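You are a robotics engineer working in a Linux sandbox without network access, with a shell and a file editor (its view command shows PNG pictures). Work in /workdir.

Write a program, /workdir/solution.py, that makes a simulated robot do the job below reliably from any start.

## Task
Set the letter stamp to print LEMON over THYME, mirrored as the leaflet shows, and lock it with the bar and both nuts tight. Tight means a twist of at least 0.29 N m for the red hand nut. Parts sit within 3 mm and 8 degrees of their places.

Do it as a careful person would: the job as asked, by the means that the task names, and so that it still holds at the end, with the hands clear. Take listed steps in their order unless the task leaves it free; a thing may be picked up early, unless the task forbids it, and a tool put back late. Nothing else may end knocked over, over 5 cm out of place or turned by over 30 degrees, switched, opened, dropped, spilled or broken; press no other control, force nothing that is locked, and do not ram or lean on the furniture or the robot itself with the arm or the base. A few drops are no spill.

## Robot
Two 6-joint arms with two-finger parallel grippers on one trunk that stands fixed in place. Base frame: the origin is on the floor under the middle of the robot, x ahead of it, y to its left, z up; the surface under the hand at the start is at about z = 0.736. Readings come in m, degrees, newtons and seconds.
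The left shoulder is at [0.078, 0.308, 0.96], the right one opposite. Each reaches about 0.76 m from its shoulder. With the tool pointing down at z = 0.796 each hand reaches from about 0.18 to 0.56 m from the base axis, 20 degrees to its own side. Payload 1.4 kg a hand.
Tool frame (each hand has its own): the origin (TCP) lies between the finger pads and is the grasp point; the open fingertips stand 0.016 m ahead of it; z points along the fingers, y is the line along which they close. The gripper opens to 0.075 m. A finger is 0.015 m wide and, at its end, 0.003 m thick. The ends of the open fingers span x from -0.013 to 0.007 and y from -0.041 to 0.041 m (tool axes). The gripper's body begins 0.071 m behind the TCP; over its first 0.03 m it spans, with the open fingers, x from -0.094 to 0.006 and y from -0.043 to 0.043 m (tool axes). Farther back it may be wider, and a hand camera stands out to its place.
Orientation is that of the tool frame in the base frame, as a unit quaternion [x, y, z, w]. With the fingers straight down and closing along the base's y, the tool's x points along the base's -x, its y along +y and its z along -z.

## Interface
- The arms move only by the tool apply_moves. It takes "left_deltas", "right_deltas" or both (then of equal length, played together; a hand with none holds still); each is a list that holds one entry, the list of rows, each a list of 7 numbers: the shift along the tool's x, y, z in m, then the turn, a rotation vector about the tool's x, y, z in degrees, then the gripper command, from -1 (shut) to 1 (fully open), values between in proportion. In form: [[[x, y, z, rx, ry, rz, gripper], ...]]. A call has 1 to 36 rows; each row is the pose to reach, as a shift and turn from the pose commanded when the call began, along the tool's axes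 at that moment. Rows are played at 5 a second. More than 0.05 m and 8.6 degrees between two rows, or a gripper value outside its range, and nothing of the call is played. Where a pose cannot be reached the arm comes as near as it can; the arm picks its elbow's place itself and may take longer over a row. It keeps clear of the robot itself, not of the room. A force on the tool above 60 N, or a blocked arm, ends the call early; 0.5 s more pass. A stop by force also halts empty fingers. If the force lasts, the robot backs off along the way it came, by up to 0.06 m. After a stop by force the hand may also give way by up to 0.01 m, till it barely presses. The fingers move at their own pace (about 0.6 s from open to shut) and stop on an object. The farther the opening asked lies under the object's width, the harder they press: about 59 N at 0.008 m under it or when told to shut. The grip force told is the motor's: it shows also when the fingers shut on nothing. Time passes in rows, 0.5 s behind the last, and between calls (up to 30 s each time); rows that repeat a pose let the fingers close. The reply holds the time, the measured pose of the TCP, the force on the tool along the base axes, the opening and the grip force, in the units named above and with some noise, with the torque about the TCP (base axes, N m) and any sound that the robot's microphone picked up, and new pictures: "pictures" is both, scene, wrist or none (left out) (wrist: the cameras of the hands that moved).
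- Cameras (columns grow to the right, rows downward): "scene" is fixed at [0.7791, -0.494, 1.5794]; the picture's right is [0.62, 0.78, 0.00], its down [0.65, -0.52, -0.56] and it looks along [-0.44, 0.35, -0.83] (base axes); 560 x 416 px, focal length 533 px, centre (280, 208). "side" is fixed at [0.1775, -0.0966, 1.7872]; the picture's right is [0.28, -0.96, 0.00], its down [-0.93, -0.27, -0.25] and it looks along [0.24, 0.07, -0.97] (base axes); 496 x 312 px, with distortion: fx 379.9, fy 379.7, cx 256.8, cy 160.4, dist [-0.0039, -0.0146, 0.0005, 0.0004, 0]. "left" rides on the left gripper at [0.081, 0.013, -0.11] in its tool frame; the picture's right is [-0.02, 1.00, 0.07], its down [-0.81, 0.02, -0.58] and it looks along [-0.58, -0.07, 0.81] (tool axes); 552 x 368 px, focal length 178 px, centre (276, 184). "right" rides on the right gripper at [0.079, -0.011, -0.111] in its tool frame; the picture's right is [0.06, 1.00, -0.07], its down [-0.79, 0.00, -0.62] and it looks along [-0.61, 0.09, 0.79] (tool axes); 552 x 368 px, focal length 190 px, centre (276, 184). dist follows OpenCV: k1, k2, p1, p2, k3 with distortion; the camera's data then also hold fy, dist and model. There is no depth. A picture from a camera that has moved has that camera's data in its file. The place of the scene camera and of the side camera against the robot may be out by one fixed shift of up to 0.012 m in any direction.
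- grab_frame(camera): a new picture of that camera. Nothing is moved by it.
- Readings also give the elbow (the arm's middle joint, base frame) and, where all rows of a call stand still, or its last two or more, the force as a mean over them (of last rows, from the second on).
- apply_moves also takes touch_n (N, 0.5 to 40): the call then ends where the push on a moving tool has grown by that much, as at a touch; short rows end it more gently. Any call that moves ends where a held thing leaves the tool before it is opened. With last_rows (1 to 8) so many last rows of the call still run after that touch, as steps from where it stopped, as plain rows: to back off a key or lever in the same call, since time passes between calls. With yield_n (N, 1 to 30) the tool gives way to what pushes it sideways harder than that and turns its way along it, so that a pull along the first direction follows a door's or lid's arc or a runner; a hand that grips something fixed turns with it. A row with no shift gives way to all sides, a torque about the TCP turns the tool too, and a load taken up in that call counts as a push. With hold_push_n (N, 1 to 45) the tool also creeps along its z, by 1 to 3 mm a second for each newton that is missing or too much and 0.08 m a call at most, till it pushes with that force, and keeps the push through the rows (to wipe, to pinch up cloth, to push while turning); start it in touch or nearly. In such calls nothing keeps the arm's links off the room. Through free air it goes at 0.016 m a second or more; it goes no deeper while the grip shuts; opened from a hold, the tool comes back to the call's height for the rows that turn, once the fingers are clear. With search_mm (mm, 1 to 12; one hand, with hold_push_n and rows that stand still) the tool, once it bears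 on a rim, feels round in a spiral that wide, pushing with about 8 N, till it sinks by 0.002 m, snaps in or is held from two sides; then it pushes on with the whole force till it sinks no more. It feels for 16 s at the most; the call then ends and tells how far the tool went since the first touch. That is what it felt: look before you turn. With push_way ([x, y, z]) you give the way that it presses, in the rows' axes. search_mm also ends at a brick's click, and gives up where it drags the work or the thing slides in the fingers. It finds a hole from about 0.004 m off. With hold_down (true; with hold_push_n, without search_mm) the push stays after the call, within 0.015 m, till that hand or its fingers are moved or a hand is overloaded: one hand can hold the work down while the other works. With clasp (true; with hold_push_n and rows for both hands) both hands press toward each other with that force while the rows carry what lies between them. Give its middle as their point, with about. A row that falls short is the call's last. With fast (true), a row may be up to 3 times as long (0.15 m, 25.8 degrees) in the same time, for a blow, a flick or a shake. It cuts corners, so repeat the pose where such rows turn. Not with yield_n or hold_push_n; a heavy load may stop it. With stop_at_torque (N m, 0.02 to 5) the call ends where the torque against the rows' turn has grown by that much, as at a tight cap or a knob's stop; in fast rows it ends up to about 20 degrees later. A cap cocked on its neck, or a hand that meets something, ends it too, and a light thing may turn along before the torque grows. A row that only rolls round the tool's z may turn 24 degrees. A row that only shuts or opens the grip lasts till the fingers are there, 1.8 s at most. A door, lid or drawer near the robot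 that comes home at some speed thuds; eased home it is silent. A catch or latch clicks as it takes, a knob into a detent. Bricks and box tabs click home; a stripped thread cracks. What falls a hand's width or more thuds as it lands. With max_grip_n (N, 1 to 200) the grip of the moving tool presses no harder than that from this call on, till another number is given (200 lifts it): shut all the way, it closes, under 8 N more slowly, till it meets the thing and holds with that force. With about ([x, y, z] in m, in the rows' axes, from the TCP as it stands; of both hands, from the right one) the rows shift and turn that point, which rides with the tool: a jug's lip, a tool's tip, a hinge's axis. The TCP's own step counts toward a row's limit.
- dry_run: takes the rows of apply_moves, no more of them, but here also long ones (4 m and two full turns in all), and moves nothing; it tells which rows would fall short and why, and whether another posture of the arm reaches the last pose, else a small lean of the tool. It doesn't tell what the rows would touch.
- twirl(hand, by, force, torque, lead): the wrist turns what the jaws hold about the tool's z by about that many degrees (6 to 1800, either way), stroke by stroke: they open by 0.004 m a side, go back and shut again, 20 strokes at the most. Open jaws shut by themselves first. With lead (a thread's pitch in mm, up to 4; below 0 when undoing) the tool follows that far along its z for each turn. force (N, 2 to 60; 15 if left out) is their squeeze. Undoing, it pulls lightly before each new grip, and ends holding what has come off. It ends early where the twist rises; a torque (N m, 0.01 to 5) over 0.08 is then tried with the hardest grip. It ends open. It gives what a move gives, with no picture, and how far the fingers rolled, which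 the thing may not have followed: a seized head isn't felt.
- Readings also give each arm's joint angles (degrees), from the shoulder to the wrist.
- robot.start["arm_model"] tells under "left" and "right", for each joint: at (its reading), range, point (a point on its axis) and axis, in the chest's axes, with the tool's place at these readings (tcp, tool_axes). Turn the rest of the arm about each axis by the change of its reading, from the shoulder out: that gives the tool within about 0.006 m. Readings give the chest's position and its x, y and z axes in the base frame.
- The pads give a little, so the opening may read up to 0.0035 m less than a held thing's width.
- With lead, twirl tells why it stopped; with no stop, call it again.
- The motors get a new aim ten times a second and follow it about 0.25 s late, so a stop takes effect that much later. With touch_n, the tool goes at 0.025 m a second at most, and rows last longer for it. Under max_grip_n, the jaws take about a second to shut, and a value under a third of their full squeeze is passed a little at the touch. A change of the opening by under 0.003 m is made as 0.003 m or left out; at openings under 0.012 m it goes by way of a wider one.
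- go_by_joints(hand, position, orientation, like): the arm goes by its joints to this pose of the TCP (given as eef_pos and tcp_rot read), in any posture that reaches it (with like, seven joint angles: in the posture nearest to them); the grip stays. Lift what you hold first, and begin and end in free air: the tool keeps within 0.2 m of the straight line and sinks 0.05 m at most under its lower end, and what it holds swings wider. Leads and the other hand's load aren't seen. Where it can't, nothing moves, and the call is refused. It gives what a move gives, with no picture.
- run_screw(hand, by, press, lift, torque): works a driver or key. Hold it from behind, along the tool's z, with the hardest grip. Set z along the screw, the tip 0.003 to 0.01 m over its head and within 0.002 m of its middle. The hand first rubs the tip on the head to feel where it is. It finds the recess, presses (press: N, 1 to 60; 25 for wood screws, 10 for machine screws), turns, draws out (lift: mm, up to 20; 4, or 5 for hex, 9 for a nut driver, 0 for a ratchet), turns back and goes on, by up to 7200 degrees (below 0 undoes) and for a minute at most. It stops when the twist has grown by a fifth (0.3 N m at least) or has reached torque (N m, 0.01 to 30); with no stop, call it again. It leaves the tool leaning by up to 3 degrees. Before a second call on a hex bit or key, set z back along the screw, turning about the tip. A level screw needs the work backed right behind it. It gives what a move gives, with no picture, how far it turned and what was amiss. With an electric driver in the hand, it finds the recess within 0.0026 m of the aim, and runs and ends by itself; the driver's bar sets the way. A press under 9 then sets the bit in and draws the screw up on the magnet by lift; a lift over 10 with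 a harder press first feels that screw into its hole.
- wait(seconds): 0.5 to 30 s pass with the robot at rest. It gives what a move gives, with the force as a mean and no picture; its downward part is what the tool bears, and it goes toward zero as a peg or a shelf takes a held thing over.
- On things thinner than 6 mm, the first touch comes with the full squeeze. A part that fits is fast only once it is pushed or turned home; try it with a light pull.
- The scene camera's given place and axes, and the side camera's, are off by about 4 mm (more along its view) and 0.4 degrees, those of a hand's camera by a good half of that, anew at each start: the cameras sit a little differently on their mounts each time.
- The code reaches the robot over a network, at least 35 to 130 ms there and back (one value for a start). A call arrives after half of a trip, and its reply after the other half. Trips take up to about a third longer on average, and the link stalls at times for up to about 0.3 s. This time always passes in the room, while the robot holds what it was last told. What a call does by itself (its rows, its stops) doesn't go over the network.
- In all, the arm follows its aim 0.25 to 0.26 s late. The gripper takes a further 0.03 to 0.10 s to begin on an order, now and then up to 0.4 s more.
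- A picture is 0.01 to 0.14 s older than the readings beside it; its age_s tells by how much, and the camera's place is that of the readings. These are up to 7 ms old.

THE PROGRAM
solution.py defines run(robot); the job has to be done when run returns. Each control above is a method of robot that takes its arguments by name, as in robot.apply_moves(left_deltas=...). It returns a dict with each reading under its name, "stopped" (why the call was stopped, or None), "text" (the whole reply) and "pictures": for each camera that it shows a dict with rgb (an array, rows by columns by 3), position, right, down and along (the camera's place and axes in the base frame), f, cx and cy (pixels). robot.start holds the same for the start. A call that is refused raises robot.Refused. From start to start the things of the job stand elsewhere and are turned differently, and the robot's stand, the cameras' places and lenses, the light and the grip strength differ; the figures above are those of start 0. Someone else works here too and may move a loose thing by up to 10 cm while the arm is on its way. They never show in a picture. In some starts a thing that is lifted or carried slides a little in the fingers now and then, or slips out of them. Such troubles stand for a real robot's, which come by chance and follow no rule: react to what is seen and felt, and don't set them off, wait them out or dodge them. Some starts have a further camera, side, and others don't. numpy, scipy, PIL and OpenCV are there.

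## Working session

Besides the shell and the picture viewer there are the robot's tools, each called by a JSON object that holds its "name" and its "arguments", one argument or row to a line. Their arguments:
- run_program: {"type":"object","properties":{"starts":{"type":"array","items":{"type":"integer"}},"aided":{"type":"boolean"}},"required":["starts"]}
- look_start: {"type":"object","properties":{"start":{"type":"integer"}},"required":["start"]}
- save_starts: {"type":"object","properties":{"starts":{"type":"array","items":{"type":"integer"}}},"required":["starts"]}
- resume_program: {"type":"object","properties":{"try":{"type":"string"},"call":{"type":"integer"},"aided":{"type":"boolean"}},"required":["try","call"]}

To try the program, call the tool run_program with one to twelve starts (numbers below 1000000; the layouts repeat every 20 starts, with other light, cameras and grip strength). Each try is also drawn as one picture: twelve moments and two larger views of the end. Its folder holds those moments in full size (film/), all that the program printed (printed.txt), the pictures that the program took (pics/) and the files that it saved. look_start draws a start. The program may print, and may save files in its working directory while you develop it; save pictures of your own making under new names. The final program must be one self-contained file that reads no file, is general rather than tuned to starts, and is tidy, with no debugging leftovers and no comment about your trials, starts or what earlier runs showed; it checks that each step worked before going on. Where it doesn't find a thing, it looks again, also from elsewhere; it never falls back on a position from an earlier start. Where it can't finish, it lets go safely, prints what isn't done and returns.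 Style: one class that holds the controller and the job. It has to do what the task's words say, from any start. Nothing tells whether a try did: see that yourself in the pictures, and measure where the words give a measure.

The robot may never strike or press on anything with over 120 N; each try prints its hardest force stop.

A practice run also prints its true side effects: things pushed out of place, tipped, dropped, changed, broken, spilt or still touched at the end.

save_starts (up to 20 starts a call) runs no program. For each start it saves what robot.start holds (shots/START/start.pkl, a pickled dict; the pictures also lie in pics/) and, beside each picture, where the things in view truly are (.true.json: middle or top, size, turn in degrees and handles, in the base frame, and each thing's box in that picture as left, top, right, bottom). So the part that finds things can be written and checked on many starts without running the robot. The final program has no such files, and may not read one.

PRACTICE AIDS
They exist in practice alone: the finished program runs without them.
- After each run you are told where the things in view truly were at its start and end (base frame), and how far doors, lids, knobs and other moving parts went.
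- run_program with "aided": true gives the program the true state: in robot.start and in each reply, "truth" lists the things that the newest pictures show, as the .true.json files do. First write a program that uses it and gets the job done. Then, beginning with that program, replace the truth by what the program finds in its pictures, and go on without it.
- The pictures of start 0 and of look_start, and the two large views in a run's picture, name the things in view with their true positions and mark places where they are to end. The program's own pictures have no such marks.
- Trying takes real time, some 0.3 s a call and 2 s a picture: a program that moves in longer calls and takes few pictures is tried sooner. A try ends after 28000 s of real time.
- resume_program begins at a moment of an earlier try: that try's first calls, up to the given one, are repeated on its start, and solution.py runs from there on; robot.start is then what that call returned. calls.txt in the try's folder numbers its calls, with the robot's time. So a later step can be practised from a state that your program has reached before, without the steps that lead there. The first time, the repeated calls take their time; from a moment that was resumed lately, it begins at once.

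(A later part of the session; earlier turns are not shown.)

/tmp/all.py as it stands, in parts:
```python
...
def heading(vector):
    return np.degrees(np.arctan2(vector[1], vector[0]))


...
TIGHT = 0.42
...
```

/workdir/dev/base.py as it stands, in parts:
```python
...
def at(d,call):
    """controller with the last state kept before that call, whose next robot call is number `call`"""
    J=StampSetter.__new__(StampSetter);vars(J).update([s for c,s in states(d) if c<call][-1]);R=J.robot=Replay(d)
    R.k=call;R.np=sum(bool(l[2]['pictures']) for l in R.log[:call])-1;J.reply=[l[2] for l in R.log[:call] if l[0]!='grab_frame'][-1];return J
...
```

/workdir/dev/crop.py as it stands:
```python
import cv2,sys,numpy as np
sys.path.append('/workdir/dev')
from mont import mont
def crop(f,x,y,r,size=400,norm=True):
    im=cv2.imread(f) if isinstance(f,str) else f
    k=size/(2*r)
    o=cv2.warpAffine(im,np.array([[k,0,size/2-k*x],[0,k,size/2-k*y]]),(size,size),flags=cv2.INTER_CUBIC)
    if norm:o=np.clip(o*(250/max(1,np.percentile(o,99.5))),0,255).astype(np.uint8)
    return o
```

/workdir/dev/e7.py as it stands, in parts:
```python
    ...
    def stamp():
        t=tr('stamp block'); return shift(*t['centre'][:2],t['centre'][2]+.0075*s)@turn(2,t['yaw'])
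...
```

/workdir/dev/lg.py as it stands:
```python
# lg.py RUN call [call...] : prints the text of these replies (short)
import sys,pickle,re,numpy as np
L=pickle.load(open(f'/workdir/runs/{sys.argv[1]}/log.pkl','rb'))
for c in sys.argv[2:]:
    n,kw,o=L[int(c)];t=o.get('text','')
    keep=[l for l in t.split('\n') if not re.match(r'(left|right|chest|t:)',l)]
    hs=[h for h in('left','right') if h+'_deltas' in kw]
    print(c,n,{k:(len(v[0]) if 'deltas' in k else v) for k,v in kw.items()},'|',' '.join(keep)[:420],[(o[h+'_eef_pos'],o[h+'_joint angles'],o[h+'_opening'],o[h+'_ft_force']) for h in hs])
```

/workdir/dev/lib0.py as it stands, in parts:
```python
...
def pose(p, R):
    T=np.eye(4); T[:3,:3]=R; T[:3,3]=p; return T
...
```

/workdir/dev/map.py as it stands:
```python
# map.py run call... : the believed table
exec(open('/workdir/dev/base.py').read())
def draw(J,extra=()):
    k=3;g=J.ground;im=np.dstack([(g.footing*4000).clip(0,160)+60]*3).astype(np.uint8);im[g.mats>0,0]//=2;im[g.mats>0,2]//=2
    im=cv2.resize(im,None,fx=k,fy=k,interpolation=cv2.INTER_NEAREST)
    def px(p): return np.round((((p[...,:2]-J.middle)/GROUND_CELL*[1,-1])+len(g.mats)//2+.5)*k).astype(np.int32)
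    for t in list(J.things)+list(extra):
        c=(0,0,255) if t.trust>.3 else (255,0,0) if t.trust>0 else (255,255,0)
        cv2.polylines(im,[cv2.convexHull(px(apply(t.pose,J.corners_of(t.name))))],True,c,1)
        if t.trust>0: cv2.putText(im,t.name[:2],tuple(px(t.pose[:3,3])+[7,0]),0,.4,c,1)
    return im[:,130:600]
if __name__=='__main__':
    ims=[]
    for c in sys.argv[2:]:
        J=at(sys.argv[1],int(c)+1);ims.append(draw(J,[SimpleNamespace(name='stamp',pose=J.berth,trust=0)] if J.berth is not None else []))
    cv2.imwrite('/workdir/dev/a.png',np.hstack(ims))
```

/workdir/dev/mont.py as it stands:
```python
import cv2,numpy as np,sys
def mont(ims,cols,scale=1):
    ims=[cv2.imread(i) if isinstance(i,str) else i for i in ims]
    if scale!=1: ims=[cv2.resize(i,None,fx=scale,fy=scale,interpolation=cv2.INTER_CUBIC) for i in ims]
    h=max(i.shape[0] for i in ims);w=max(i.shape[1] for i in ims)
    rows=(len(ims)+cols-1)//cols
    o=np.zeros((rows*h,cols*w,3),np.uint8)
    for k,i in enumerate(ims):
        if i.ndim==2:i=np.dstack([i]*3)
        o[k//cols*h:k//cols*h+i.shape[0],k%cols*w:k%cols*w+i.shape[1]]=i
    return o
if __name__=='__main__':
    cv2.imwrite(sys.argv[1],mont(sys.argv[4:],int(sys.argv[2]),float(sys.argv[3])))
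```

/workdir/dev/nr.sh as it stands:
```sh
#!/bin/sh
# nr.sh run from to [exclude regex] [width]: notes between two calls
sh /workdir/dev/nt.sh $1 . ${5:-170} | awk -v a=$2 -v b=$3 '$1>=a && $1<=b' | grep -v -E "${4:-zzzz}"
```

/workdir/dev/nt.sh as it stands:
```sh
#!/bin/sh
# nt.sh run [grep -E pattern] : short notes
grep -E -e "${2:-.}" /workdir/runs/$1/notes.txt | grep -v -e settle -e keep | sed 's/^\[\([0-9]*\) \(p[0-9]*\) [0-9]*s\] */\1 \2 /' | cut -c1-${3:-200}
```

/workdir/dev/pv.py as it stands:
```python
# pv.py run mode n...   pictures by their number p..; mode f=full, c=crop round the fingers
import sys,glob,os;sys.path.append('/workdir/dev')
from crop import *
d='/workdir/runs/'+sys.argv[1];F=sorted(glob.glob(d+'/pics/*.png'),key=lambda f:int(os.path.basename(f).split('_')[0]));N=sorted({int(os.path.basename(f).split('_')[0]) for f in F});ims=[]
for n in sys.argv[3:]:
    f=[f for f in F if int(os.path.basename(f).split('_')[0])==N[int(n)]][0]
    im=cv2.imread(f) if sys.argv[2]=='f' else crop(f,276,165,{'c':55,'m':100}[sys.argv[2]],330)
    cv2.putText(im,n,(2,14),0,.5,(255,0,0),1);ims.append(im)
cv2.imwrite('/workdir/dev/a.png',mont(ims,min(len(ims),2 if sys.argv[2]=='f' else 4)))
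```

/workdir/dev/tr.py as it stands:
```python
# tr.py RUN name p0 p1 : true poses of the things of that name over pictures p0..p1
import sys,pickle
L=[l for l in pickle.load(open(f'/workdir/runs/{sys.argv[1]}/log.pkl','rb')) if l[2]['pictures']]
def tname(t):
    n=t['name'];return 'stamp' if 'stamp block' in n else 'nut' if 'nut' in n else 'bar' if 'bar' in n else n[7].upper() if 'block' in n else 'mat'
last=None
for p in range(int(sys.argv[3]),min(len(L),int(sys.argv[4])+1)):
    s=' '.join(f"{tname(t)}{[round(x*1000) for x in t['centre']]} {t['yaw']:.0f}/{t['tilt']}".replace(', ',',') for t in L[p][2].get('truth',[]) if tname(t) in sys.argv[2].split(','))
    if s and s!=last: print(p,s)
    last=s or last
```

{"name": "run_program", "arguments": {
  "starts": [214,216,217,211,100,101,102,103,104,106,107,113],
  "aided": true
}}

```text
start 214: the program ran to its end; ended at 1905 s after 1153 calls; force stops 3, the hardest at 95 N; side effects: none; picture: runs/043_start214/film.png
truly, at the start (base frame, m): letter stamp block middle [0.549, -0.13, 0.759], turned -162.0 degrees; letter l block middle [0.657, 0.258, 0.742], turned 43.0 degrees; letter e block middle [0.397, -0.046, 0.751], turned -103.0 degrees; letter m block middle [0.332, -0.021, 0.751], turned 55.0 degrees; letter o block middle [0.503, 0.027, 0.751], turned -62.0 degrees; letter n block middle [0.361, -0.255, 0.751], turned 147.0 degrees; letter t block middle [0.444, 0.191, 0.751], turned 85.0 degrees; letter h block middle [0.37, 0.148, 0.751], turned 18.0 degrees; letter y block middle [0.428, 0.001, 0.751], turned 90.0 degrees; letter m block middle [0.381, -0.349, 0.751], turned 99.0 degrees; letter e block middle [0.447, -0.268, 0.751], turned 86.0 degrees; brass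 lock bar middle [0.428, -0.163, 0.739], turned -77.0 degrees; red hand nut middle [0.433, 0.054, 0.742], turned 138.0 degrees; red hand nut middle [0.377, -0.172, 0.742], turned -95.0 degrees; short type mat middle [0.558, -0.346, 0.738], turned -87.0 degrees
truly, at the end (base frame, m): letter stamp block middle [0.393, -0.067, 0.759], turned -106.0 degrees; letter l block middle [0.386, -0.033, 0.774], turned 74.0 degrees; letter e block middle [0.399, -0.102, 0.774], turned 74.0 degrees; letter m block middle [0.377, -0.063, 0.774], turned 75.0 degrees; letter o block middle [0.373, -0.078, 0.774], turned -106.0 degrees; letter n block middle [0.369, -0.093, 0.774], turned -106.0 degrees; letter t block middle [0.417, -0.042, 0.774], turned 74.0 degrees; letter h block middle [0.412, -0.057, 0.774], turned 74.0 degrees; letter y block middle [0.408, -0.072, 0.774], turned 74.0 degrees; letter m block middle [0.404, -0.087, 0.774], turned 74.0 degrees; letter e block middle [0.381, -0.048, 0.774], turned 74.0 degrees; brass lock bar middle [0.393, -0.067, 0.77], turned -106.0 degrees; red hand nut middle [0.412, -0.002, 0.779], turned -112.0 degrees; red hand nut middle [0.374, -0.133, 0.779], turned -10.0 degrees; short type mat middle [0.558, -0.346, 0.738], turned -87.0 degrees; letter a block middle [0.535, 0.146, 0.755], turned -92.0 degrees

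start 216: the program ran to its end; ended at 1762 s after 1054 calls; force stops 0; side effects: none; picture: runs/043_start216/film.png
truly, at the start (base frame, m): letter stamp block middle [0.461, -0.078, 0.756], turned -1.0 degrees; letter l block middle [0.588, -0.143, 0.748], turned 48.0 degrees; letter e block middle [0.307, -0.372, 0.748], turned 129.0 degrees; letter m block middle [0.596, 0.014, 0.748], turned -140.0 degrees; letter o block middle [0.495, 0.229, 0.752], turned -30.0 degrees; letter n block middle [0.595, 0.086, 0.748], turned -94.0 degrees; letter t block middle [0.307, -0.09, 0.748], turned -149.0 degrees; letter h block middle [0.421, -0.192, 0.748], turned 56.0 degrees; letter y block middle [0.267, -0.288, 0.748], turned -139.0 degrees; letter m block middle [0.653, 0.203, 0.748], turned 13.0 degrees; letter e block middle [0.515, -0.151, 0.748], turned -145.0 degrees; brass lock bar middle [0.337, -0.134, 0.736], turned -88.0 degrees; red hand nut middle [0.364, 0.003, 0.739], turned -83.0 degrees; red hand nut middle [0.413, -0.52, 0.739], turned 171.0 degrees; letter a block middle [0.44, 0.137, 0.752], turned -93.0 degrees; long type mat middle [0.474, 0.164, 0.734], turned -88.0 degrees
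truly, at the end (base frame, m): letter stamp block middle [0.438, -0.071, 0.756], turned -70.0 degrees; letter l block middle [0.463, -0.095, 0.772], turned -71.0 degrees; letter e block middle [0.411, -0.046, 0.772], turned -70.0 degrees; letter m block middle [0.453, -0.065, 0.772], turned -71.0 degrees; letter o block middle [0.448, -0.05, 0.772], turned -72.0 degrees; letter n block middle [0.442, -0.035, 0.772], turned 109.0 degrees; letter t block middle [0.433, -0.106, 0.772], turned -71.0 degrees; letter h block middle [0.427, -0.091, 0.772], turned -71.0 degrees; letter y block middle [0.422, -0.076, 0.772], turned -71.0 degrees; letter m block middle [0.417, -0.061, 0.772], turned -70.0 degrees; letter e block middle [0.458, -0.08, 0.772], turned -70.0 degrees; brass lock bar middle [0.438, -0.071, 0.767], turned 109.0 degrees; red hand nut middle [0.461, -0.137, 0.777], turned -173.0 degrees; red hand nut middle [0.414, -0.005, 0.777], turned -153.0 degrees; short type mat middle [0.461, -0.358, 0.734], turned -93.0 degrees; letter a block middle [0.44, 0.137, 0.752], turned -93.0 degrees

start 217: the program ran to its end; ended at 1654 s after 974 calls; force stops 0; side effects: none; picture: runs/043_start217/film.png
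truly, at the start (base frame, m): letter stamp block middle [0.647, -0.188, 0.775], turned -64.0 degrees; letter l block middle [0.528, -0.13, 0.767], turned -138.0 degrees; letter e block middle [0.435, -0.451, 0.767], turned 17.0 degrees; letter m block middle [0.455, -0.14, 0.767], turned -65.0 degrees; letter o block middle [0.554, -0.165, 0.767], turned -152.0 degrees; letter n block middle [0.524, -0.279, 0.767], turned 160.0 degrees; letter t block middle [0.472, 0.04, 0.767], turned -39.0 degrees; letter h block middle [0.57, 0.057, 0.771], turned 44.0 degrees; letter y block middle [0.556, -0.33, 0.767], turned -69.0 degrees; letter m block middle [0.476, -0.101, 0.767], turned -131.0 degrees; letter e block middle [0.49, -0.03, 0.767], turned -145.0 degrees; brass lock bar middle [0.503, -0.248, 0.754], turned -91.0 degrees; red hand nut middle [0.744, -0.217, 0.756], turned 73.0 degrees; red hand nut middle [0.47, -0.397, 0.756], turned -107.0 degrees; letter a block middle [0.598, 0.027, 0.771], turned -91.0 degrees; short type mat middle [0.627, -0.439, 0.752], turned -92.0 degrees
truly, at the end (base frame, m): letter stamp block middle [0.535, -0.046, 0.775], turned -92.0 degrees; letter l block middle [0.519, -0.012, 0.791], turned 88.0 degrees; letter e block middle [0.552, -0.08, 0.791], turned 88.0 degrees; letter m block middle [0.552, -0.064, 0.791], turned 88.0 degrees; letter o block middle [0.517, -0.063, 0.791], turned -93.0 degrees; letter n block middle [0.517, -0.079, 0.791], turned -92.0 degrees; letter t block middle [0.554, -0.012, 0.791], turned 88.0 degrees; letter h block middle [0.554, -0.029, 0.791], turned 88.0 degrees; letter y block middle [0.612, -0.088, 0.757], turned -31.0 degrees; letter m block middle [0.52, -0.046, 0.794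], turned 88.0 degrees; letter e block middle [0.519, -0.028, 0.791], turned 88.0 degrees; brass lock bar middle [0.536, -0.046, 0.787], turned -92.0 degrees; red hand nut middle [0.451, 0.138, 0.756], turned 85.0 degrees; red hand nut middle [0.47, -0.397, 0.756], turned -107.0 degrees; short type mat middle [0.627, -0.439, 0.752], turned -92.0 degrees
Not done, as there were too many setbacks: nut, nut

start 211: the program ran to its end; ended at 1606 s after 988 calls; force stops 0; side effects: none; picture: runs/043_start211/film.png
truly, at the start (base frame, m): letter stamp block middle [0.462, -0.186, 0.767], turned 139.0 degrees; letter l block middle [0.343, -0.402, 0.759], turned -63.0 degrees; letter e block middle [0.474, -0.553, 0.759], turned 70.0 degrees; letter m block middle [0.618, -0.069, 0.759], turned 156.0 degrees; letter o block middle [0.555, 0.161, 0.763], turned -127.0 degrees; letter n block middle [0.316, 0.176, 0.759], turned 18.0 degrees; letter t block middle [0.525, 0.011, 0.763], turned -120.0 degrees; letter h block middle [0.334, -0.229, 0.759], turned -170.0 degrees; letter y block middle [0.577, -0.114, 0.759], turned 26.0 degrees; letter m block middle [0.702, -0.313, 0.759], turned 93.0 degrees; letter e block middle [0.631, 0.183, 0.759], turned 168.0 degrees; brass lock bar middle [0.323, -0.117, 0.747], turned -87.0 degrees; red hand nut middle [0.366, 0.038, 0.749], turned -56.0 degrees; red hand nut middle [0.585, -0.271, 0.749], turned -151.0 degrees; letter a block middle [0.466, 0.076, 0.763], turned -99.0 degrees; short type mat middle [0.477, -0.375, 0.745], turned -93.0 degrees
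truly, at the end (base frame, m): letter stamp block middle [0.389, -0.11, 0.767], turned 101.0 degrees; letter l block middle [0.412, -0.137, 0.782], turned -79.0 degrees; letter e block middle [0.367, -0.083, 0.782], turned -79.0 degrees; letter m block middle [0.406, -0.107, 0.782], turned -79.0 degrees; letter o block middle [0.402, -0.092, 0.782], turned 101.0 degrees; letter n block middle [0.399, -0.077, 0.782], turned -80.0 degrees; letter t block middle [0.38, -0.144, 0.782], turned -78.0 degrees; letter h block middle [0.377, -0.129, 0.782], turned -78.0 degrees; letter y block middle [0.374, -0.114, 0.782], turned -78.0 degrees; letter m block middle [0.37, -0.098, 0.782], turned -78.0 degrees; letter e block middle [0.409, -0.122, 0.782], turned -79.0 degrees; brass lock bar middle [0.39, -0.11, 0.777], turned -79.0 degrees; red hand nut middle [0.403, -0.177, 0.787], turned -122.0 degrees; red hand nut middle [0.376, -0.043, 0.787], turned 149.0 degrees; short type mat middle [0.477, -0.375, 0.745], turned -93.0 degrees; letter a block middle [0.466, 0.076, 0.763], turned -99.0 degrees

start 100: the program ran to its end; ended at 1682 s after 1005 calls; force stops 0; side effects: none; picture: runs/043_start100/film.png
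truly, at the start (base frame, m): letter stamp block middle [0.448, -0.168, 0.759], turned 13.0 degrees; letter l block middle [0.328, -0.05, 0.752], turned 63.0 degrees; letter e block middle [0.446, 0.005, 0.752], turned -38.0 degrees; letter m block middle [0.471, -0.073, 0.752], turned 161.0 degrees; letter o block middle [0.52, -0.031, 0.752], turned 110.0 degrees; letter n block middle [0.423, 0.264, 0.756], turned 131.0 degrees; letter t block middle [0.41, -0.036, 0.752], turned -160.0 degrees; letter h block middle [0.328, 0.016, 0.752], turned -36.0 degrees; letter y block middle [0.556, 0.106, 0.752], turned -44.0 degrees; letter m block middle [0.509, -0.432, 0.752], turned -114.0 degrees; letter e block middle [0.339, -0.328, 0.752], turned 88.0 degrees; brass lock bar middle [0.266, -0.101, 0.74], turned -86.0 degrees; red hand nut middle [0.418, 0.339, 0.742], turned 141.0 degrees; red hand nut middle [0.277, -0.267, 0.742], turned 25.0 degrees; short type mat middle [0.446, -0.315, 0.738], turned -90.0 degrees; letter r block middle [0.48, 0.185, 0.756], turned -88.0 degrees
truly, at the end (base frame, m): letter stamp block middle [0.351, -0.103, 0.759], turned -73.0 degrees; letter l block middle [0.375, -0.128, 0.774], turned -73.0 degrees; letter e block middle [0.371, -0.114, 0.774], turned -73.0 degrees; letter m block middle [0.366, -0.099, 0.774], turned -73.0 degrees; letter o block middle [0.362, -0.085, 0.774], turned -73.0 degrees; letter n block middle [0.358, -0.07, 0.774], turned -73.0 degrees; letter t block middle [0.346, -0.138, 0.774], turned -73.0 degrees; letter h block middle [0.34, -0.123, 0.774], turned -73.0 degrees; letter y block middle [0.336, -0.108, 0.774], turned -73.0 degrees; letter m block middle [0.332, -0.094, 0.774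], turned -73.0 degrees; letter e block middle [0.327, -0.079, 0.774], turned -73.0 degrees; brass lock bar middle [0.351, -0.103, 0.77], turned -73.0 degrees; red hand nut middle [0.418, 0.339, 0.742], turned 141.0 degrees; red hand nut middle [0.37, -0.167, 0.779], turned 85.0 degrees; short type mat middle [0.446, -0.315, 0.738], turned -90.0 degrees; letter a block middle [0.41, 0.135, 0.756], turned -95.0 degrees
Not done, as no nut was found: nut

start 101: the program ran to its end; ended at 1818 s after 1048 calls; force stops 0; side effects: none; picture: runs/043_start101/film.png
truly, at the start (base frame, m): letter stamp block middle [0.513, -0.127, 0.756], turned -83.0 degrees; letter l block middle [0.358, 0.071, 0.748], turned -57.0 degrees; letter e block middle [0.573, -0.059, 0.748], turned 173.0 degrees; letter m block middle [0.655, -0.066, 0.748], turned -19.0 degrees; letter o block middle [0.446, 0.213, 0.752], turned 115.0 degrees; letter n block middle [0.646, -0.179, 0.748], turned -73.0 degrees; letter t block middle [0.655, 0.145, 0.748], turned 25.0 degrees; letter h block middle [0.606, -0.218, 0.748], turned 144.0 degrees; letter y block middle [0.436, -0.382, 0.748], turned 170.0 degrees; letter m block middle [0.374, 0.145, 0.748], turned -4.0 degrees; letter e block middle [0.571, -0.48, 0.748], turned 22.0 degrees; brass lock bar middle [0.391, -0.112, 0.736], turned -71.0 degrees; red hand nut middle [0.389, 0.011, 0.739], turned -8.0 degrees; red hand nut middle [0.382, -0.229, 0.739], turned 73.0 degrees; letter a block middle [0.495, 0.108, 0.752], turned -85.0 degrees; long type mat middle [0.524, 0.139, 0.734], turned -79.0 degrees
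truly, at the end (base frame, m): letter stamp block middle [0.43, -0.059, 0.756], turned -77.0 degrees; letter l block middle [0.453, -0.086, 0.772], turned -78.0 degrees; letter e block middle [0.449, -0.071, 0.772], turned -78.0 degrees; letter m block middle [0.446, -0.055, 0.772], turned -78.0 degrees; letter o block middle [0.443, -0.039, 0.772], turned 103.0 degrees; letter n block middle [0.439, -0.023, 0.772], turned 103.0 degrees; letter t block middle [0.421, -0.094, 0.772], turned -78.0 degrees; letter h block middle [0.418, -0.078, 0.772], turned -77.0 degrees; letter y block middle [0.414, -0.062, 0.772], turned -77.0 degrees; letter m block middle [0.41, -0.047, 0.772], turned -77.0 degrees; letter e block middle [0.407, -0.031, 0.772], turned -77.0 degrees; brass lock bar middle [0.43, -0.058, 0.767], turned 102.0 degrees; red hand nut middle [0.445, -0.127, 0.778], turned 152.0 degrees; red hand nut middle [0.415, 0.01, 0.778], turned 170.0 degrees; short type mat middle [0.574, -0.342, 0.734], turned -87.0 degrees; letter a block middle [0.495, 0.108, 0.752], turned -85.0 degrees

start 102: the program ran to its end; ended at 1657 s after 976 calls; force stops 0; side effects: none; picture: runs/043_start102/film.png
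truly, at the start (base frame, m): letter stamp block middle [0.585, 0.149, 0.764], turned -6.0 degrees; letter l block middle [0.513, 0.426, 0.76], turned -175.0 degrees; letter e block middle [0.356, 0.027, 0.756], turned -157.0 degrees; letter m block middle [0.431, 0.156, 0.756], turned -175.0 degrees; letter o block middle [0.676, 0.04, 0.756], turned 33.0 degrees; letter n block middle [0.424, 0.32, 0.756], turned 90.0 degrees; letter t block middle [0.431, -0.17, 0.756], turned -169.0 degrees; letter h block middle [0.473, 0.504, 0.756], turned 138.0 degrees; letter y block middle [0.628, 0.431, 0.76], turned 80.0 degrees; letter m block middle [0.59, -0.004, 0.756], turned -26.0 degrees; letter e block middle [0.391, 0.123, 0.756], turned 8.0 degrees; brass lock bar middle [0.436, 0.014, 0.744], turned -92.0 degrees; red hand nut middle [0.446, 0.199, 0.746], turned 159.0 degrees; red hand nut middle [0.508, -0.299, 0.746], turned -107.0 degrees; letter a block middle [0.531, 0.314, 0.76], turned -97.0 degrees; long type mat middle [0.567, 0.338, 0.742], turned -92.0 degrees
truly, at the end (base frame, m): letter stamp block middle [0.459, 0.049, 0.764], turned 57.0 degrees; letter l block middle [0.456, 0.012, 0.78], turned -122.0 degrees; letter e block middle [0.462, 0.086, 0.78], turned -123.0 degrees; letter m block middle [0.453, 0.072, 0.78], turned -122.0 degrees; letter o block middle [0.483, 0.054, 0.78], turned 57.0 degrees; letter n block middle [0.491, 0.068, 0.78], turned 57.0 degrees; letter t block middle [0.426, 0.03, 0.78], turned -122.0 degrees; letter h block middle [0.435, 0.044, 0.78], turned -122.0 degrees; letter y block middle [0.444, 0.058, 0.78], turned -123.0 degrees; letter m block middle [0.474, 0.04, 0.78], turned -123.0 degrees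; letter e block middle [0.465, 0.026, 0.78], turned -123.0 degrees; brass lock bar middle [0.459, 0.049, 0.776], turned -123.0 degrees; red hand nut middle [0.42, -0.012, 0.786], turned 47.0 degrees; red hand nut middle [0.498, 0.11, 0.786], turned -51.0 degrees; letter a block middle [0.531, 0.314, 0.76], turned -97.0 degrees; long type mat middle [0.567, 0.338, 0.742], turned -92.0 degrees

start 103: the program ran to its end; ended at 1658 s after 1063 calls; force stops 0; side effects: none; picture: runs/043_start103/film.png
truly, at the start (base frame, m): letter stamp block middle [0.527, -0.191, 0.756], turned -171.0 degrees; letter l block middle [0.352, 0.088, 0.748], turned 137.0 degrees; letter e block middle [0.413, -0.288, 0.748], turned -35.0 degrees; letter m block middle [0.358, -0.432, 0.748], turned 26.0 degrees; letter o block middle [0.415, 0.087, 0.75], turned 91.0 degrees; letter n block middle [0.509, -0.02, 0.748], turned 70.0 degrees; letter t block middle [0.364, 0.178, 0.748], turned -14.0 degrees; letter h block middle [0.654, -0.128, 0.748], turned 113.0 degrees; letter y block middle [0.421, -0.078, 0.748], turned 179.0 degrees; letter m block middle [0.699, -0.344, 0.748], turned 153.0 degrees; letter e block middle [0.526, -0.062, 0.748], turned 39.0 degrees; brass lock bar middle [0.369, -0.078, 0.736], turned -85.0 degrees; red hand nut middle [0.696, 0.133, 0.738], turned 168.0 degrees; red hand nut middle [0.316, -0.054, 0.738], turned 106.0 degrees; letter a block middle [0.468, 0.101, 0.752], turned -91.0 degrees; short type mat middle [0.536, -0.345, 0.734], turned -86.0 degrees
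truly, at the end (base frame, m): letter stamp block middle [0.389, -0.12, 0.756], turned -96.0 degrees; letter l block middle [0.376, -0.085, 0.772], turned 83.0 degrees; letter e block middle [0.403, -0.154, 0.772], turned 84.0 degrees; letter m block middle [0.372, -0.118, 0.772], turned 83.0 degrees; letter o block middle [0.37, -0.134, 0.772], turned 83.0 degrees; letter n block middle [0.369, -0.15, 0.772], turned 83.0 degrees; letter t block middle [0.409, -0.089, 0.772], turned 84.0 degrees; letter h block middle [0.408, -0.105, 0.772], turned 84.0 degrees; letter y block middle [0.406, -0.121, 0.772], turned 84.0 degrees; letter m block middle [0.404, -0.137, 0.772], turned 84.0 degrees; letter e block middle [0.374, -0.101, 0.772], turned 83.0 degrees; brass lock bar middle [0.389, -0.12, 0.767], turned -96.0 degrees; red hand nut middle [0.381, -0.19, 0.778], turned 174.0 degrees; red hand nut middle [0.397, -0.049, 0.778], turned 41.0 degrees; short type mat middle [0.536, -0.345, 0.734], turned -86.0 degrees; letter a block middle [0.468, 0.101, 0.752], turned -91.0 degrees

start 104: the program ran to its end; ended at 2512 s after 1803 calls; force stops 0; side effects: none; picture: runs/043_start104/film.png
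truly, at the start (base frame, m): letter stamp block middle [0.502, -0.185, 0.758], turned -52.0 degrees; letter l block middle [0.584, 0.297, 0.749], turned 169.0 degrees; letter e block middle [0.508, -0.37, 0.753], turned -148.0 degrees; letter m block middle [0.311, -0.067, 0.749], turned -145.0 degrees; letter o block middle [0.649, -0.201, 0.749], turned -63.0 degrees; letter n block middle [0.309, -0.44, 0.749], turned 66.0 degrees; letter t block middle [0.382, 0.084, 0.749], turned -86.0 degrees; letter h block middle [0.351, -0.21, 0.749], turned -66.0 degrees; letter y block middle [0.608, -0.436, 0.749], turned -25.0 degrees; letter m block middle [0.634, -0.117, 0.749], turned 180.0 degrees; letter e block middle [0.701, 0.162, 0.749], turned -118.0 degrees; brass lock bar middle [0.384, -0.105, 0.736], turned -92.0 degrees; red hand nut middle [0.4, 0.161, 0.739], turned 102.0 degrees; red hand nut middle [0.352, -0.269, 0.739], turned 124.0 degrees; letter a block middle [0.495, 0.082, 0.753], turned -98.0 degrees; long type mat middle [0.531, 0.106, 0.734], turned -92.0 degrees
truly, at the end (base frame, m): letter stamp block middle [0.376, -0.114, 0.758], turned -92.0 degrees; letter l block middle [0.359, -0.078, 0.774], turned 88.0 degrees; letter e block middle [0.359, -0.096, 0.774], turned 88.0 degrees; letter m block middle [0.394, -0.131, 0.774], turned 88.0 degrees; letter o block middle [0.357, -0.13, 0.774], turned 88.0 degrees; letter n block middle [0.357, -0.148, 0.774], turned 88.0 degrees; letter t block middle [0.395, -0.079, 0.774], turned 88.0 degrees; letter h block middle [0.395, -0.096, 0.774], turned -91.0 degrees; letter y block middle [0.394, -0.114, 0.774], turned 88.0 degrees; letter m block middle [0.358, -0.113, 0.774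], turned 88.0 degrees; letter e block middle [0.393, -0.149, 0.774], turned 88.0 degrees; brass lock bar middle [0.377, -0.113, 0.77], turned -91.0 degrees; red hand nut middle [0.374, -0.189, 0.781], turned -5.0 degrees; red hand nut middle [0.378, -0.038, 0.781], turned -5.0 degrees; short type mat middle [0.491, -0.417, 0.734], turned -83.0 degrees; letter a block middle [0.495, 0.082, 0.753], turned -98.0 degrees

start 106: the program ran to its end; ended at 2158 s after 1267 calls; force stops 0; side effects: none; picture: runs/043_start106/film.png
truly, at the start (base frame, m): letter stamp block middle [0.546, -0.028, 0.764], turned -172.0 degrees; letter l block middle [0.702, -0.281, 0.756], turned 93.0 degrees; letter e block middle [0.461, 0.337, 0.756], turned 179.0 degrees; letter m block middle [0.489, -0.119, 0.756], turned 120.0 degrees; letter o block middle [0.625, 0.183, 0.756], turned 4.0 degrees; letter n block middle [0.507, -0.477, 0.756], turned -146.0 degrees; letter t block middle [0.672, 0.09, 0.756], turned -4.0 degrees; letter h block middle [0.353, 0.039, 0.756], turned 23.0 degrees; letter y block middle [0.432, -0.195, 0.756], turned -65.0 degrees; letter m block middle [0.353, 0.106, 0.756], turned -10.0 degrees; letter e block middle [0.691, 0.229, 0.756], turned 29.0 degrees; brass lock bar middle [0.404, -0.059, 0.743], turned -89.0 degrees; red hand nut middle [0.385, -0.216, 0.745], turned -38.0 degrees; red hand nut middle [0.381, -0.336, 0.745], turned 74.0 degrees; letter a block middle [0.489, 0.142, 0.76], turned -90.0 degrees; long type mat middle [0.522, 0.17, 0.741], turned -85.0 degrees
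truly, at the end (base frame, m): letter stamp block middle [0.419, -0.142, 0.764], turned -90.0 degrees; letter l block middle [0.4, -0.108, 0.781], turned 90.0 degrees; letter e block middle [0.437, -0.176, 0.781], turned 90.0 degrees; letter m block middle [0.401, -0.142, 0.781], turned 90.0 degrees; letter o block middle [0.401, -0.16, 0.781], turned 90.0 degrees; letter n block middle [0.402, -0.177, 0.781], turned 90.0 degrees; letter t block middle [0.436, -0.108, 0.781], turned 91.0 degrees; letter h block middle [0.436, -0.125, 0.781], turned -90.0 degrees; letter y block middle [0.436, -0.141, 0.781], turned 90.0 degrees; letter m block middle [0.436, -0.159, 0.781], turned 91.0 degrees; letter e block middle [0.4, -0.125, 0.781], turned 90.0 degrees; brass lock bar middle [0.418, -0.142, 0.776], turned 90.0 degrees; red hand nut middle [0.419, -0.217, 0.787], turned 143.0 degrees; red hand nut middle [0.418, -0.067, 0.787], turned -128.0 degrees; letter a block middle [0.489, 0.142, 0.76], turned -90.0 degrees; long type mat middle [0.522, 0.17, 0.741], turned -85.0 degrees

start 107: the program ran to its end; ended at 2092 s after 1356 calls; force stops 0; side effects: none; picture: runs/043_start107/film.png
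truly, at the start (base frame, m): letter stamp block middle [0.522, -0.1, 0.755], turned -95.0 degrees; letter l block middle [0.562, 0.038, 0.747], turned 25.0 degrees; letter e block middle [0.415, -0.222, 0.751], turned 135.0 degrees; letter m block middle [0.416, -0.091, 0.747], turned -145.0 degrees; letter o block middle [0.402, 0.144, 0.747], turned -105.0 degrees; letter n block middle [0.425, 0.072, 0.747], turned 95.0 degrees; letter t block middle [0.593, 0.004, 0.747], turned -5.0 degrees; letter h block middle [0.424, -0.054, 0.747], turned 62.0 degrees; letter y block middle [0.32, -0.196, 0.747], turned -11.0 degrees; letter m block middle [0.349, 0.14, 0.747], turned -87.0 degrees; letter e block middle [0.514, -0.327, 0.751], turned -125.0 degrees; brass lock bar middle [0.373, -0.005, 0.734], turned -88.0 degrees; red hand nut middle [0.365, 0.312, 0.737], turned -125.0 degrees; red hand nut middle [0.577, -0.212, 0.737], turned -30.0 degrees; letter a block middle [0.503, 0.161, 0.751], turned -98.0 degrees; long type mat middle [0.54, 0.185, 0.732], turned -93.0 degrees
truly, at the end (base frame, m): letter stamp block middle [0.442, -0.045, 0.755], turned -91.0 degrees; letter l block middle [0.426, -0.012, 0.771], turned 90.0 degrees; letter e block middle [0.458, -0.078, 0.771], turned 90.0 degrees; letter m block middle [0.459, -0.062, 0.771], turned 89.0 degrees; letter o block middle [0.425, -0.061, 0.771], turned -91.0 degrees; letter n block middle [0.425, -0.078, 0.771], turned 89.0 degrees; letter t block middle [0.459, -0.013, 0.771], turned 89.0 degrees; letter h block middle [0.459, -0.029, 0.771], turned 89.0 degrees; letter y block middle [0.459, -0.045, 0.771], turned 89.0 degrees; letter m block middle [0.425, -0.045, 0.771], turned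 89.0 degrees; letter e block middle [0.425, -0.028, 0.771], turned 89.0 degrees; brass lock bar middle [0.442, -0.045, 0.766], turned -91.0 degrees; red hand nut middle [0.441, -0.117, 0.776], turned -63.0 degrees; red hand nut middle [0.443, 0.026, 0.776], turned -64.0 degrees; short type mat middle [0.415, -0.293, 0.732], turned -58.0 degrees; letter a block middle [0.503, 0.161, 0.751], turned -98.0 degrees

start 113: the program ran to its end; ended at 2654 s after 1479 calls; force stops 0; side effects: none; picture: runs/043_start113/film.png
truly, at the start (base frame, m): letter stamp block middle [0.522, 0.056, 0.762], turned 85.0 degrees; letter l block middle [0.666, 0.403, 0.754], turned 26.0 degrees; letter e block middle [0.404, -0.15, 0.754], turned 20.0 degrees; letter m block middle [0.605, -0.007, 0.754], turned -166.0 degrees; letter o block middle [0.355, 0.064, 0.754], turned -43.0 degrees; letter n block middle [0.433, 0.053, 0.754], turned 86.0 degrees; letter t block middle [0.404, -0.089, 0.754], turned 132.0 degrees; letter h block middle [0.661, 0.303, 0.754], turned 113.0 degrees; letter y block middle [0.668, -0.115, 0.754], turned 149.0 degrees; letter m block middle [0.359, -0.059, 0.754], turned -82.0 degrees; letter e block middle [0.366, 0.344, 0.754], turned -39.0 degrees; brass lock bar middle [0.408, 0.105, 0.741], turned -87.0 degrees; red hand nut middle [0.638, 0.136, 0.743], turned -77.0 degrees; red hand nut middle [0.338, 0.018, 0.743], turned 20.0 degrees; letter a block middle [0.501, 0.275, 0.758], turned -93.0 degrees; long type mat middle [0.535, 0.302, 0.738], turned -88.0 degrees
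truly, at the end (base frame, m): letter stamp block middle [0.393, -0.111, 0.762], turned 88.0 degrees; letter l block middle [0.409, -0.146, 0.779], turned -92.0 degrees; letter e block middle [0.41, -0.129, 0.779], turned -91.0 degrees; letter m block middle [0.41, -0.111, 0.779], turned -91.0 degrees; letter o block middle [0.411, -0.094, 0.779], turned -92.0 degrees; letter n block middle [0.412, -0.076, 0.779], turned -92.0 degrees; letter t block middle [0.373, -0.145, 0.779], turned -92.0 degrees; letter h block middle [0.374, -0.127, 0.779], turned -92.0 degrees; letter y block middle [0.375, -0.11, 0.779], turned -93.0 degrees; letter m block middle [0.375, -0.092, 0.779], turned -92.0 degrees; letter e block middle [0.375, -0.075, 0.779], turned -92.0 degrees; brass lock bar middle [0.393, -0.111, 0.774], turned 88.0 degrees; red hand nut middle [0.391, -0.187, 0.786], turned -121.0 degrees; red hand nut middle [0.395, -0.034, 0.786], turned -41.0 degrees; letter a block middle [0.501, 0.275, 0.758], turned -93.0 degrees; long type mat middle [0.535, 0.302, 0.738], turned -88.0 degrees
```

```bash
cd /workdir; cat > dev/sb.sh <<'E'
#!/bin/sh
# setbacks only
for r in "$@"; do echo "== $r: $(sh /workdir/dev/nt.sh $r 'SETB|DROP|GAVE|Error|FITTED .(bar|nut)|TIGHT' 70 | sed 's/ p[0-9]* / /; s/SETBACK //; s/FITTED \[\([a-z]*\).*/+\1/; s/\(TIGHT [0-9.]*\).*/\1/; s/was not in its/not in/' | tr '\n' ';')"; done
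E
sh dev/sb.sh $(ls runs | grep 043_)
```

```text
== 043_start100: 167 the place was not free;612 the hand was hindered;726 +bar;764 +nut;883 TIGHT 0.44;1003 GAVE UP no nut was found;
== 043_start101: 631 +bar;702 +nut;817 TIGHT 0.45;921 +nut;1043 TIGHT 0.53;
== 043_start102: 619 +bar;663 +nut;787 TIGHT 0.49;796 a part not in place;864 +nut;971 TIGHT 0.57;
== 043_start103: 720 +bar;768 +nut;876 TIGHT 0.52;949 +nut;1057 TIGHT 0.46;
== 043_start104: 635 +bar;643 a part not in place;686 +nut;797 TIGHT 0.58;1558 a part did not go in;1688 +nut;1798 TIGHT 0.42;
== 043_start106: 630 the stamp not in place;794 +bar;836 +nut;983 TIGHT 0.57;1025 +nut;1045 the grip missed the nut;1069 the grip missed the nut;1095 the grip missed the nut;1103 the stamp not in place;1105 the place was not free;1261 TIGHT 0.42;
== 043_start107: 551 the place was not free;555 the place was not free;560 the place was not free;615 the load slipped out;615 DROPPED bar;636 the place was not free;715 the bar did not go down;806 +bar;1007 +nut;1139 TIGHT 0.47;1223 +nut;1351 TIGHT 0.48;
== 043_start113: 98 the place was not free;208 a part did not go in;238 the stamp not in place;394 the stamp not in place;579 a part not in place;956 the hand was hindered;986 a part not in place;995 a part not in place;1000 a part not in place;1005 a part not in place;1010 a part not in place;1119 +bar;1203 +nut;1321 TIGHT 0.51;1359 +nut;1475 TIGHT 0.54;
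== 043_start211: 630 +bar;701 +nut;820 TIGHT 0.45;859 +nut;982 TIGHT 0.44;
== 043_start214: 86 a part not in place;92 a part not in place;673 +bar;716 +nut;848 TIGHT 0.46;868 the hand was hindered;874 stopped in row 5 (right hand): the force on the tool ;882 stopped in row 5 (right hand): the force on the tool ;890 stopped in row 4 (right hand): the force on the tool ;900 the hand was hindered;911 the hand was hindered;958 the stamp not in place;1021 +nut;1147 TIGHT 0.43;
== 043_start216: 67 the place was not free;691 +bar;739 +nut;873 TIGHT 0.43;913 +nut;1048 TIGHT 0.45;
== 043_start217: 160 the place was not free;174 the place was not free;715 +bar;876 a part did not go in;899 the grip missed;905 the stamp not in place;915 the hand was hindered;926 the hand was hindered;937 the stamp not in place;947 the stamp not in place;955 the stamp not in place;966 the hand was hindered;970 a part not in place;970 GAVE UP there were too many setbacks;
```

```bash
cd /workdir; sh dev/nr.sh 043_start214 848 960 "confirm|stamp \[|near|load" 140 | head -40; python dev/lg.py 043_start214 864 866 868 872 873 874 875 | cut -c1-230; python dev/map.py 043_start214 860
```

```text
848 p211 TIGHT 0.46 true [-0.3, -0.3, -0.8] yaw 173 tilt 0[(-106.0, 0)][]
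851 p211 restated None [0.67 -1.3 2.6 0.15 0.35 -0.81]
854 p212 at (-7,-0,10;-1)
854 p212 plan nut right cost 4.54 take 0.27 grip 27 slack 0 tilt 30 [0.35 0.07]
861 p214 touch -5.5 pressed -0.5 [-0.8 0 5.5]
862 p214 touch -9.6 pressed -0.6 [-2.2 -0.7 2.8]
863 p214 touch -10.42 pressed 2.58 [-4 -5 22]
868 p215 SETBACK the hand was hindered
869 p215 plan nut right cost 0.19 take 0.19 grip 15 slack 0 tilt 0 direct
874 p217 SETBACK stopped in row 5 (right hand): the force on the tool passed its limit at 64 N (the readings are from after the stop); the c
875 p217 plan nut right cost 3.49 take 3.49 grip 15 slack 10 tilt 0.01 direct
877 p217 restated None [0.81 0.22 2.1 -0.14 0.09 -0.08]
882 p219 SETBACK stopped in row 5 (right hand): the force on the tool passed its limit at 62 N (the readings are from after the stop); the c
883 p219 plan nut right cost 4.61 take 0.35 grip 27 slack 0 tilt 30 [0.35 0.07]
885 p219 restated None [-0.42 -0.55 2.3 0.24 0.03 -0.14]
890 p221 SETBACK stopped in row 4 (right hand): the force on the tool passed its limit at 95 N (the readings are from after the stop); the c
891 p221 plan nut right cost 1.5 take 1.5 grip 15 slack 0 tilt 0.01 direct
893 p221 restated None [2.6 -1.7 0.37 0.56 0.71 -0.29]
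900 p223 SETBACK the hand was hindered
901 p223 plan nut right cost 6.03 take 1.77 grip 6 slack 0 tilt 30.01 [0.35 0.07]
911 p225 SETBACK the hand was hindered
912 p225 plan nut right cost 6.33 take 2.06 grip 27 slack 0 tilt 30.01 [0.35 0.07]
920 p227 touch -1.56 pressed 3.44 [-4 -10.3 32.5]
926 p228 grip 22.7 23.54 50.4 [-2.5 0 2.3]
933 p230 touch -7.3 pressed -2.3 [-0.3 -0.3 3.5]
934 p230 touch -7.98 pressed 1.02 [-6 -7.6 10.9]
935 p230 touch -8.02 pressed 4.98 [-4.5 -3 16.3]
941 p231 plan nut right cost 0 take 0 grip 15 slack 0 tilt 0.35 direct
949 p233 touch -0.67 pressed 4.33 [-1.2 -1.5 9.9]
954 p234 grip 22.7 23.54 50.7 [0.39 0 0.49]
958 p236 SETBACK the stamp was not in its place
864 apply_moves {'right_deltas': 4, 'fast': True} |  [([0.3669, -0.1905, 0.7532], [15.3, 23.9, 0.0, 137.6, -4.5, 72.0, -40.1], 0.04, [-6.1, -8.8, 14.0])]
866 apply_moves {'right_deltas': 4, 'fast': True} |  [([0.3664, -0.1899, 0.7529], [15.7, 23.8, 0.0, 137.7, -4.7, 72.5, -39.9], 0.0396, [-0.6, -11.7, 22.9])]
868 apply_moves {'right_deltas': 4, 'fast': True} |  [([0.3662, -0.1898, 0.7526], [15.8, 23.8, 0.0, 137.9, -4.9, 72.6, -39.9], 0.0396, [-3.8, -13.9, 26.9])]
872 apply_moves {'right_deltas': 7, 'fast': True} |  [([0.3688, -0.1724, 0.7793], [30.1, 28.0, 0.0, 119.3, 31.5, 90.3, -89.4], 0.0396, [-7.7, 1.1, 24.4])]
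873 grab_frame {'camera': 'right'} | taken []
874 apply_moves {'right_deltas': 5, 'fast': True} | stops so far: 1, the hardest at 64 N stopped in row 5 (right hand): the force on the tool passed its limit at 64 N (the readings are from after the stop); the commanded pose is n
875 apply_moves {'right_deltas': 5, 'fast': True} | stops so far: 1, the hardest at 64 N [([0.3655, -0.1731, 0.8216], [30.7, 23.0, 0.0, 115.1, 42.8, 91.1, -89.3], 0.04, [0.8, 0.9, -3.4])]
```

View /workdir/dev/a.png

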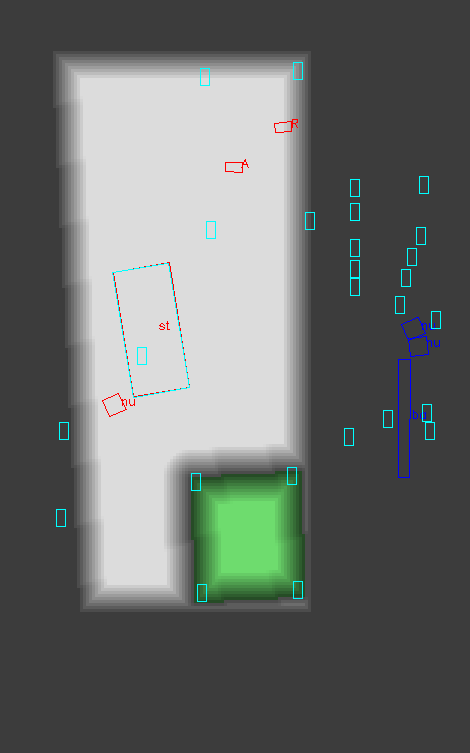

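```bash
cd /workdir; python dev/tr.py 043_start214 nut,stamp 211 222 | cut -c1-140; grep -E "calib|errors|things|front" runs/043_start214/notes.txt | cut -c1-420; python - <<'E'
exec(open('/workdir/dev/base.py').read())
J=at('043_start214',860);print(J.stamp.pose[:3,3]*1000,heading(J.stamp.pose[:,0]),J.table)
E
python dev/pv.py 043_start214 f 212 215 217 10
```

```text
211 stamp[390,-80,759] -106/0 nut[409,-15,779] -113/0 nut[373,-177,742] -91/0
222 stamp[396,-77,759] -105/0 nut[414,-12,779] -112/0 nut[373,-177,742] -91/0
[65 p34 73s] calib 20 738.48 93.61
[65 p34 73s] calib 106 745 93.45
[65 p34 73s] calib 101 745.62 93.41
[65 p34 73s] front edge -0.05 0.3 39.32 3.04
[65 p34 73s] things stamp:2.90(-6,-2,1;0) bar:2.31(-7,-2,17;1) E:1.98(-7,-2,6;-1) nut:1.81(-5,-3,11;-0) Y:1.70(-7,-1,16;0) E:1.69(-5,-2,11;-1) T:1.36(-4,-2,9;-0) A:1.32(-4,-1,8;-0) nut:1.28(-6,-1,11;-1) M:1.16(-4,-4,17;-1) M:0.99(-6,-0,13;0) O:0.93(-5,-3,11;-0) N:0.67(-7,-2,6;-1) H:0.58(-7,-1,8;-1) R:0.42(-3,-1,3;-0) ?:0.30(FALSE) ?:0.30(!L -7,-4,10;-22;T90) ?:0.30(FALSE) bar:0.19(FALSE) nut:0.05(FALSE) nut:0.05(FALS
[65 p34 73s] errors [0.24 -0.4 -0 0.81 1.6 2.1 -0.28 -1.2 0.25 -0.26 -0.54 3.4 4.7 -0.06 -0.2 -0.14] [-0.25 -1.4 0.93 1.2 0.24 0.63 -0.32 -1.4 -0.56 0.42 0.24 2.5 -1.4 -0.03 0.02 0.01]
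[420.5  -72.09 748.22] 99.33439505515346 0.7456180591457386
```

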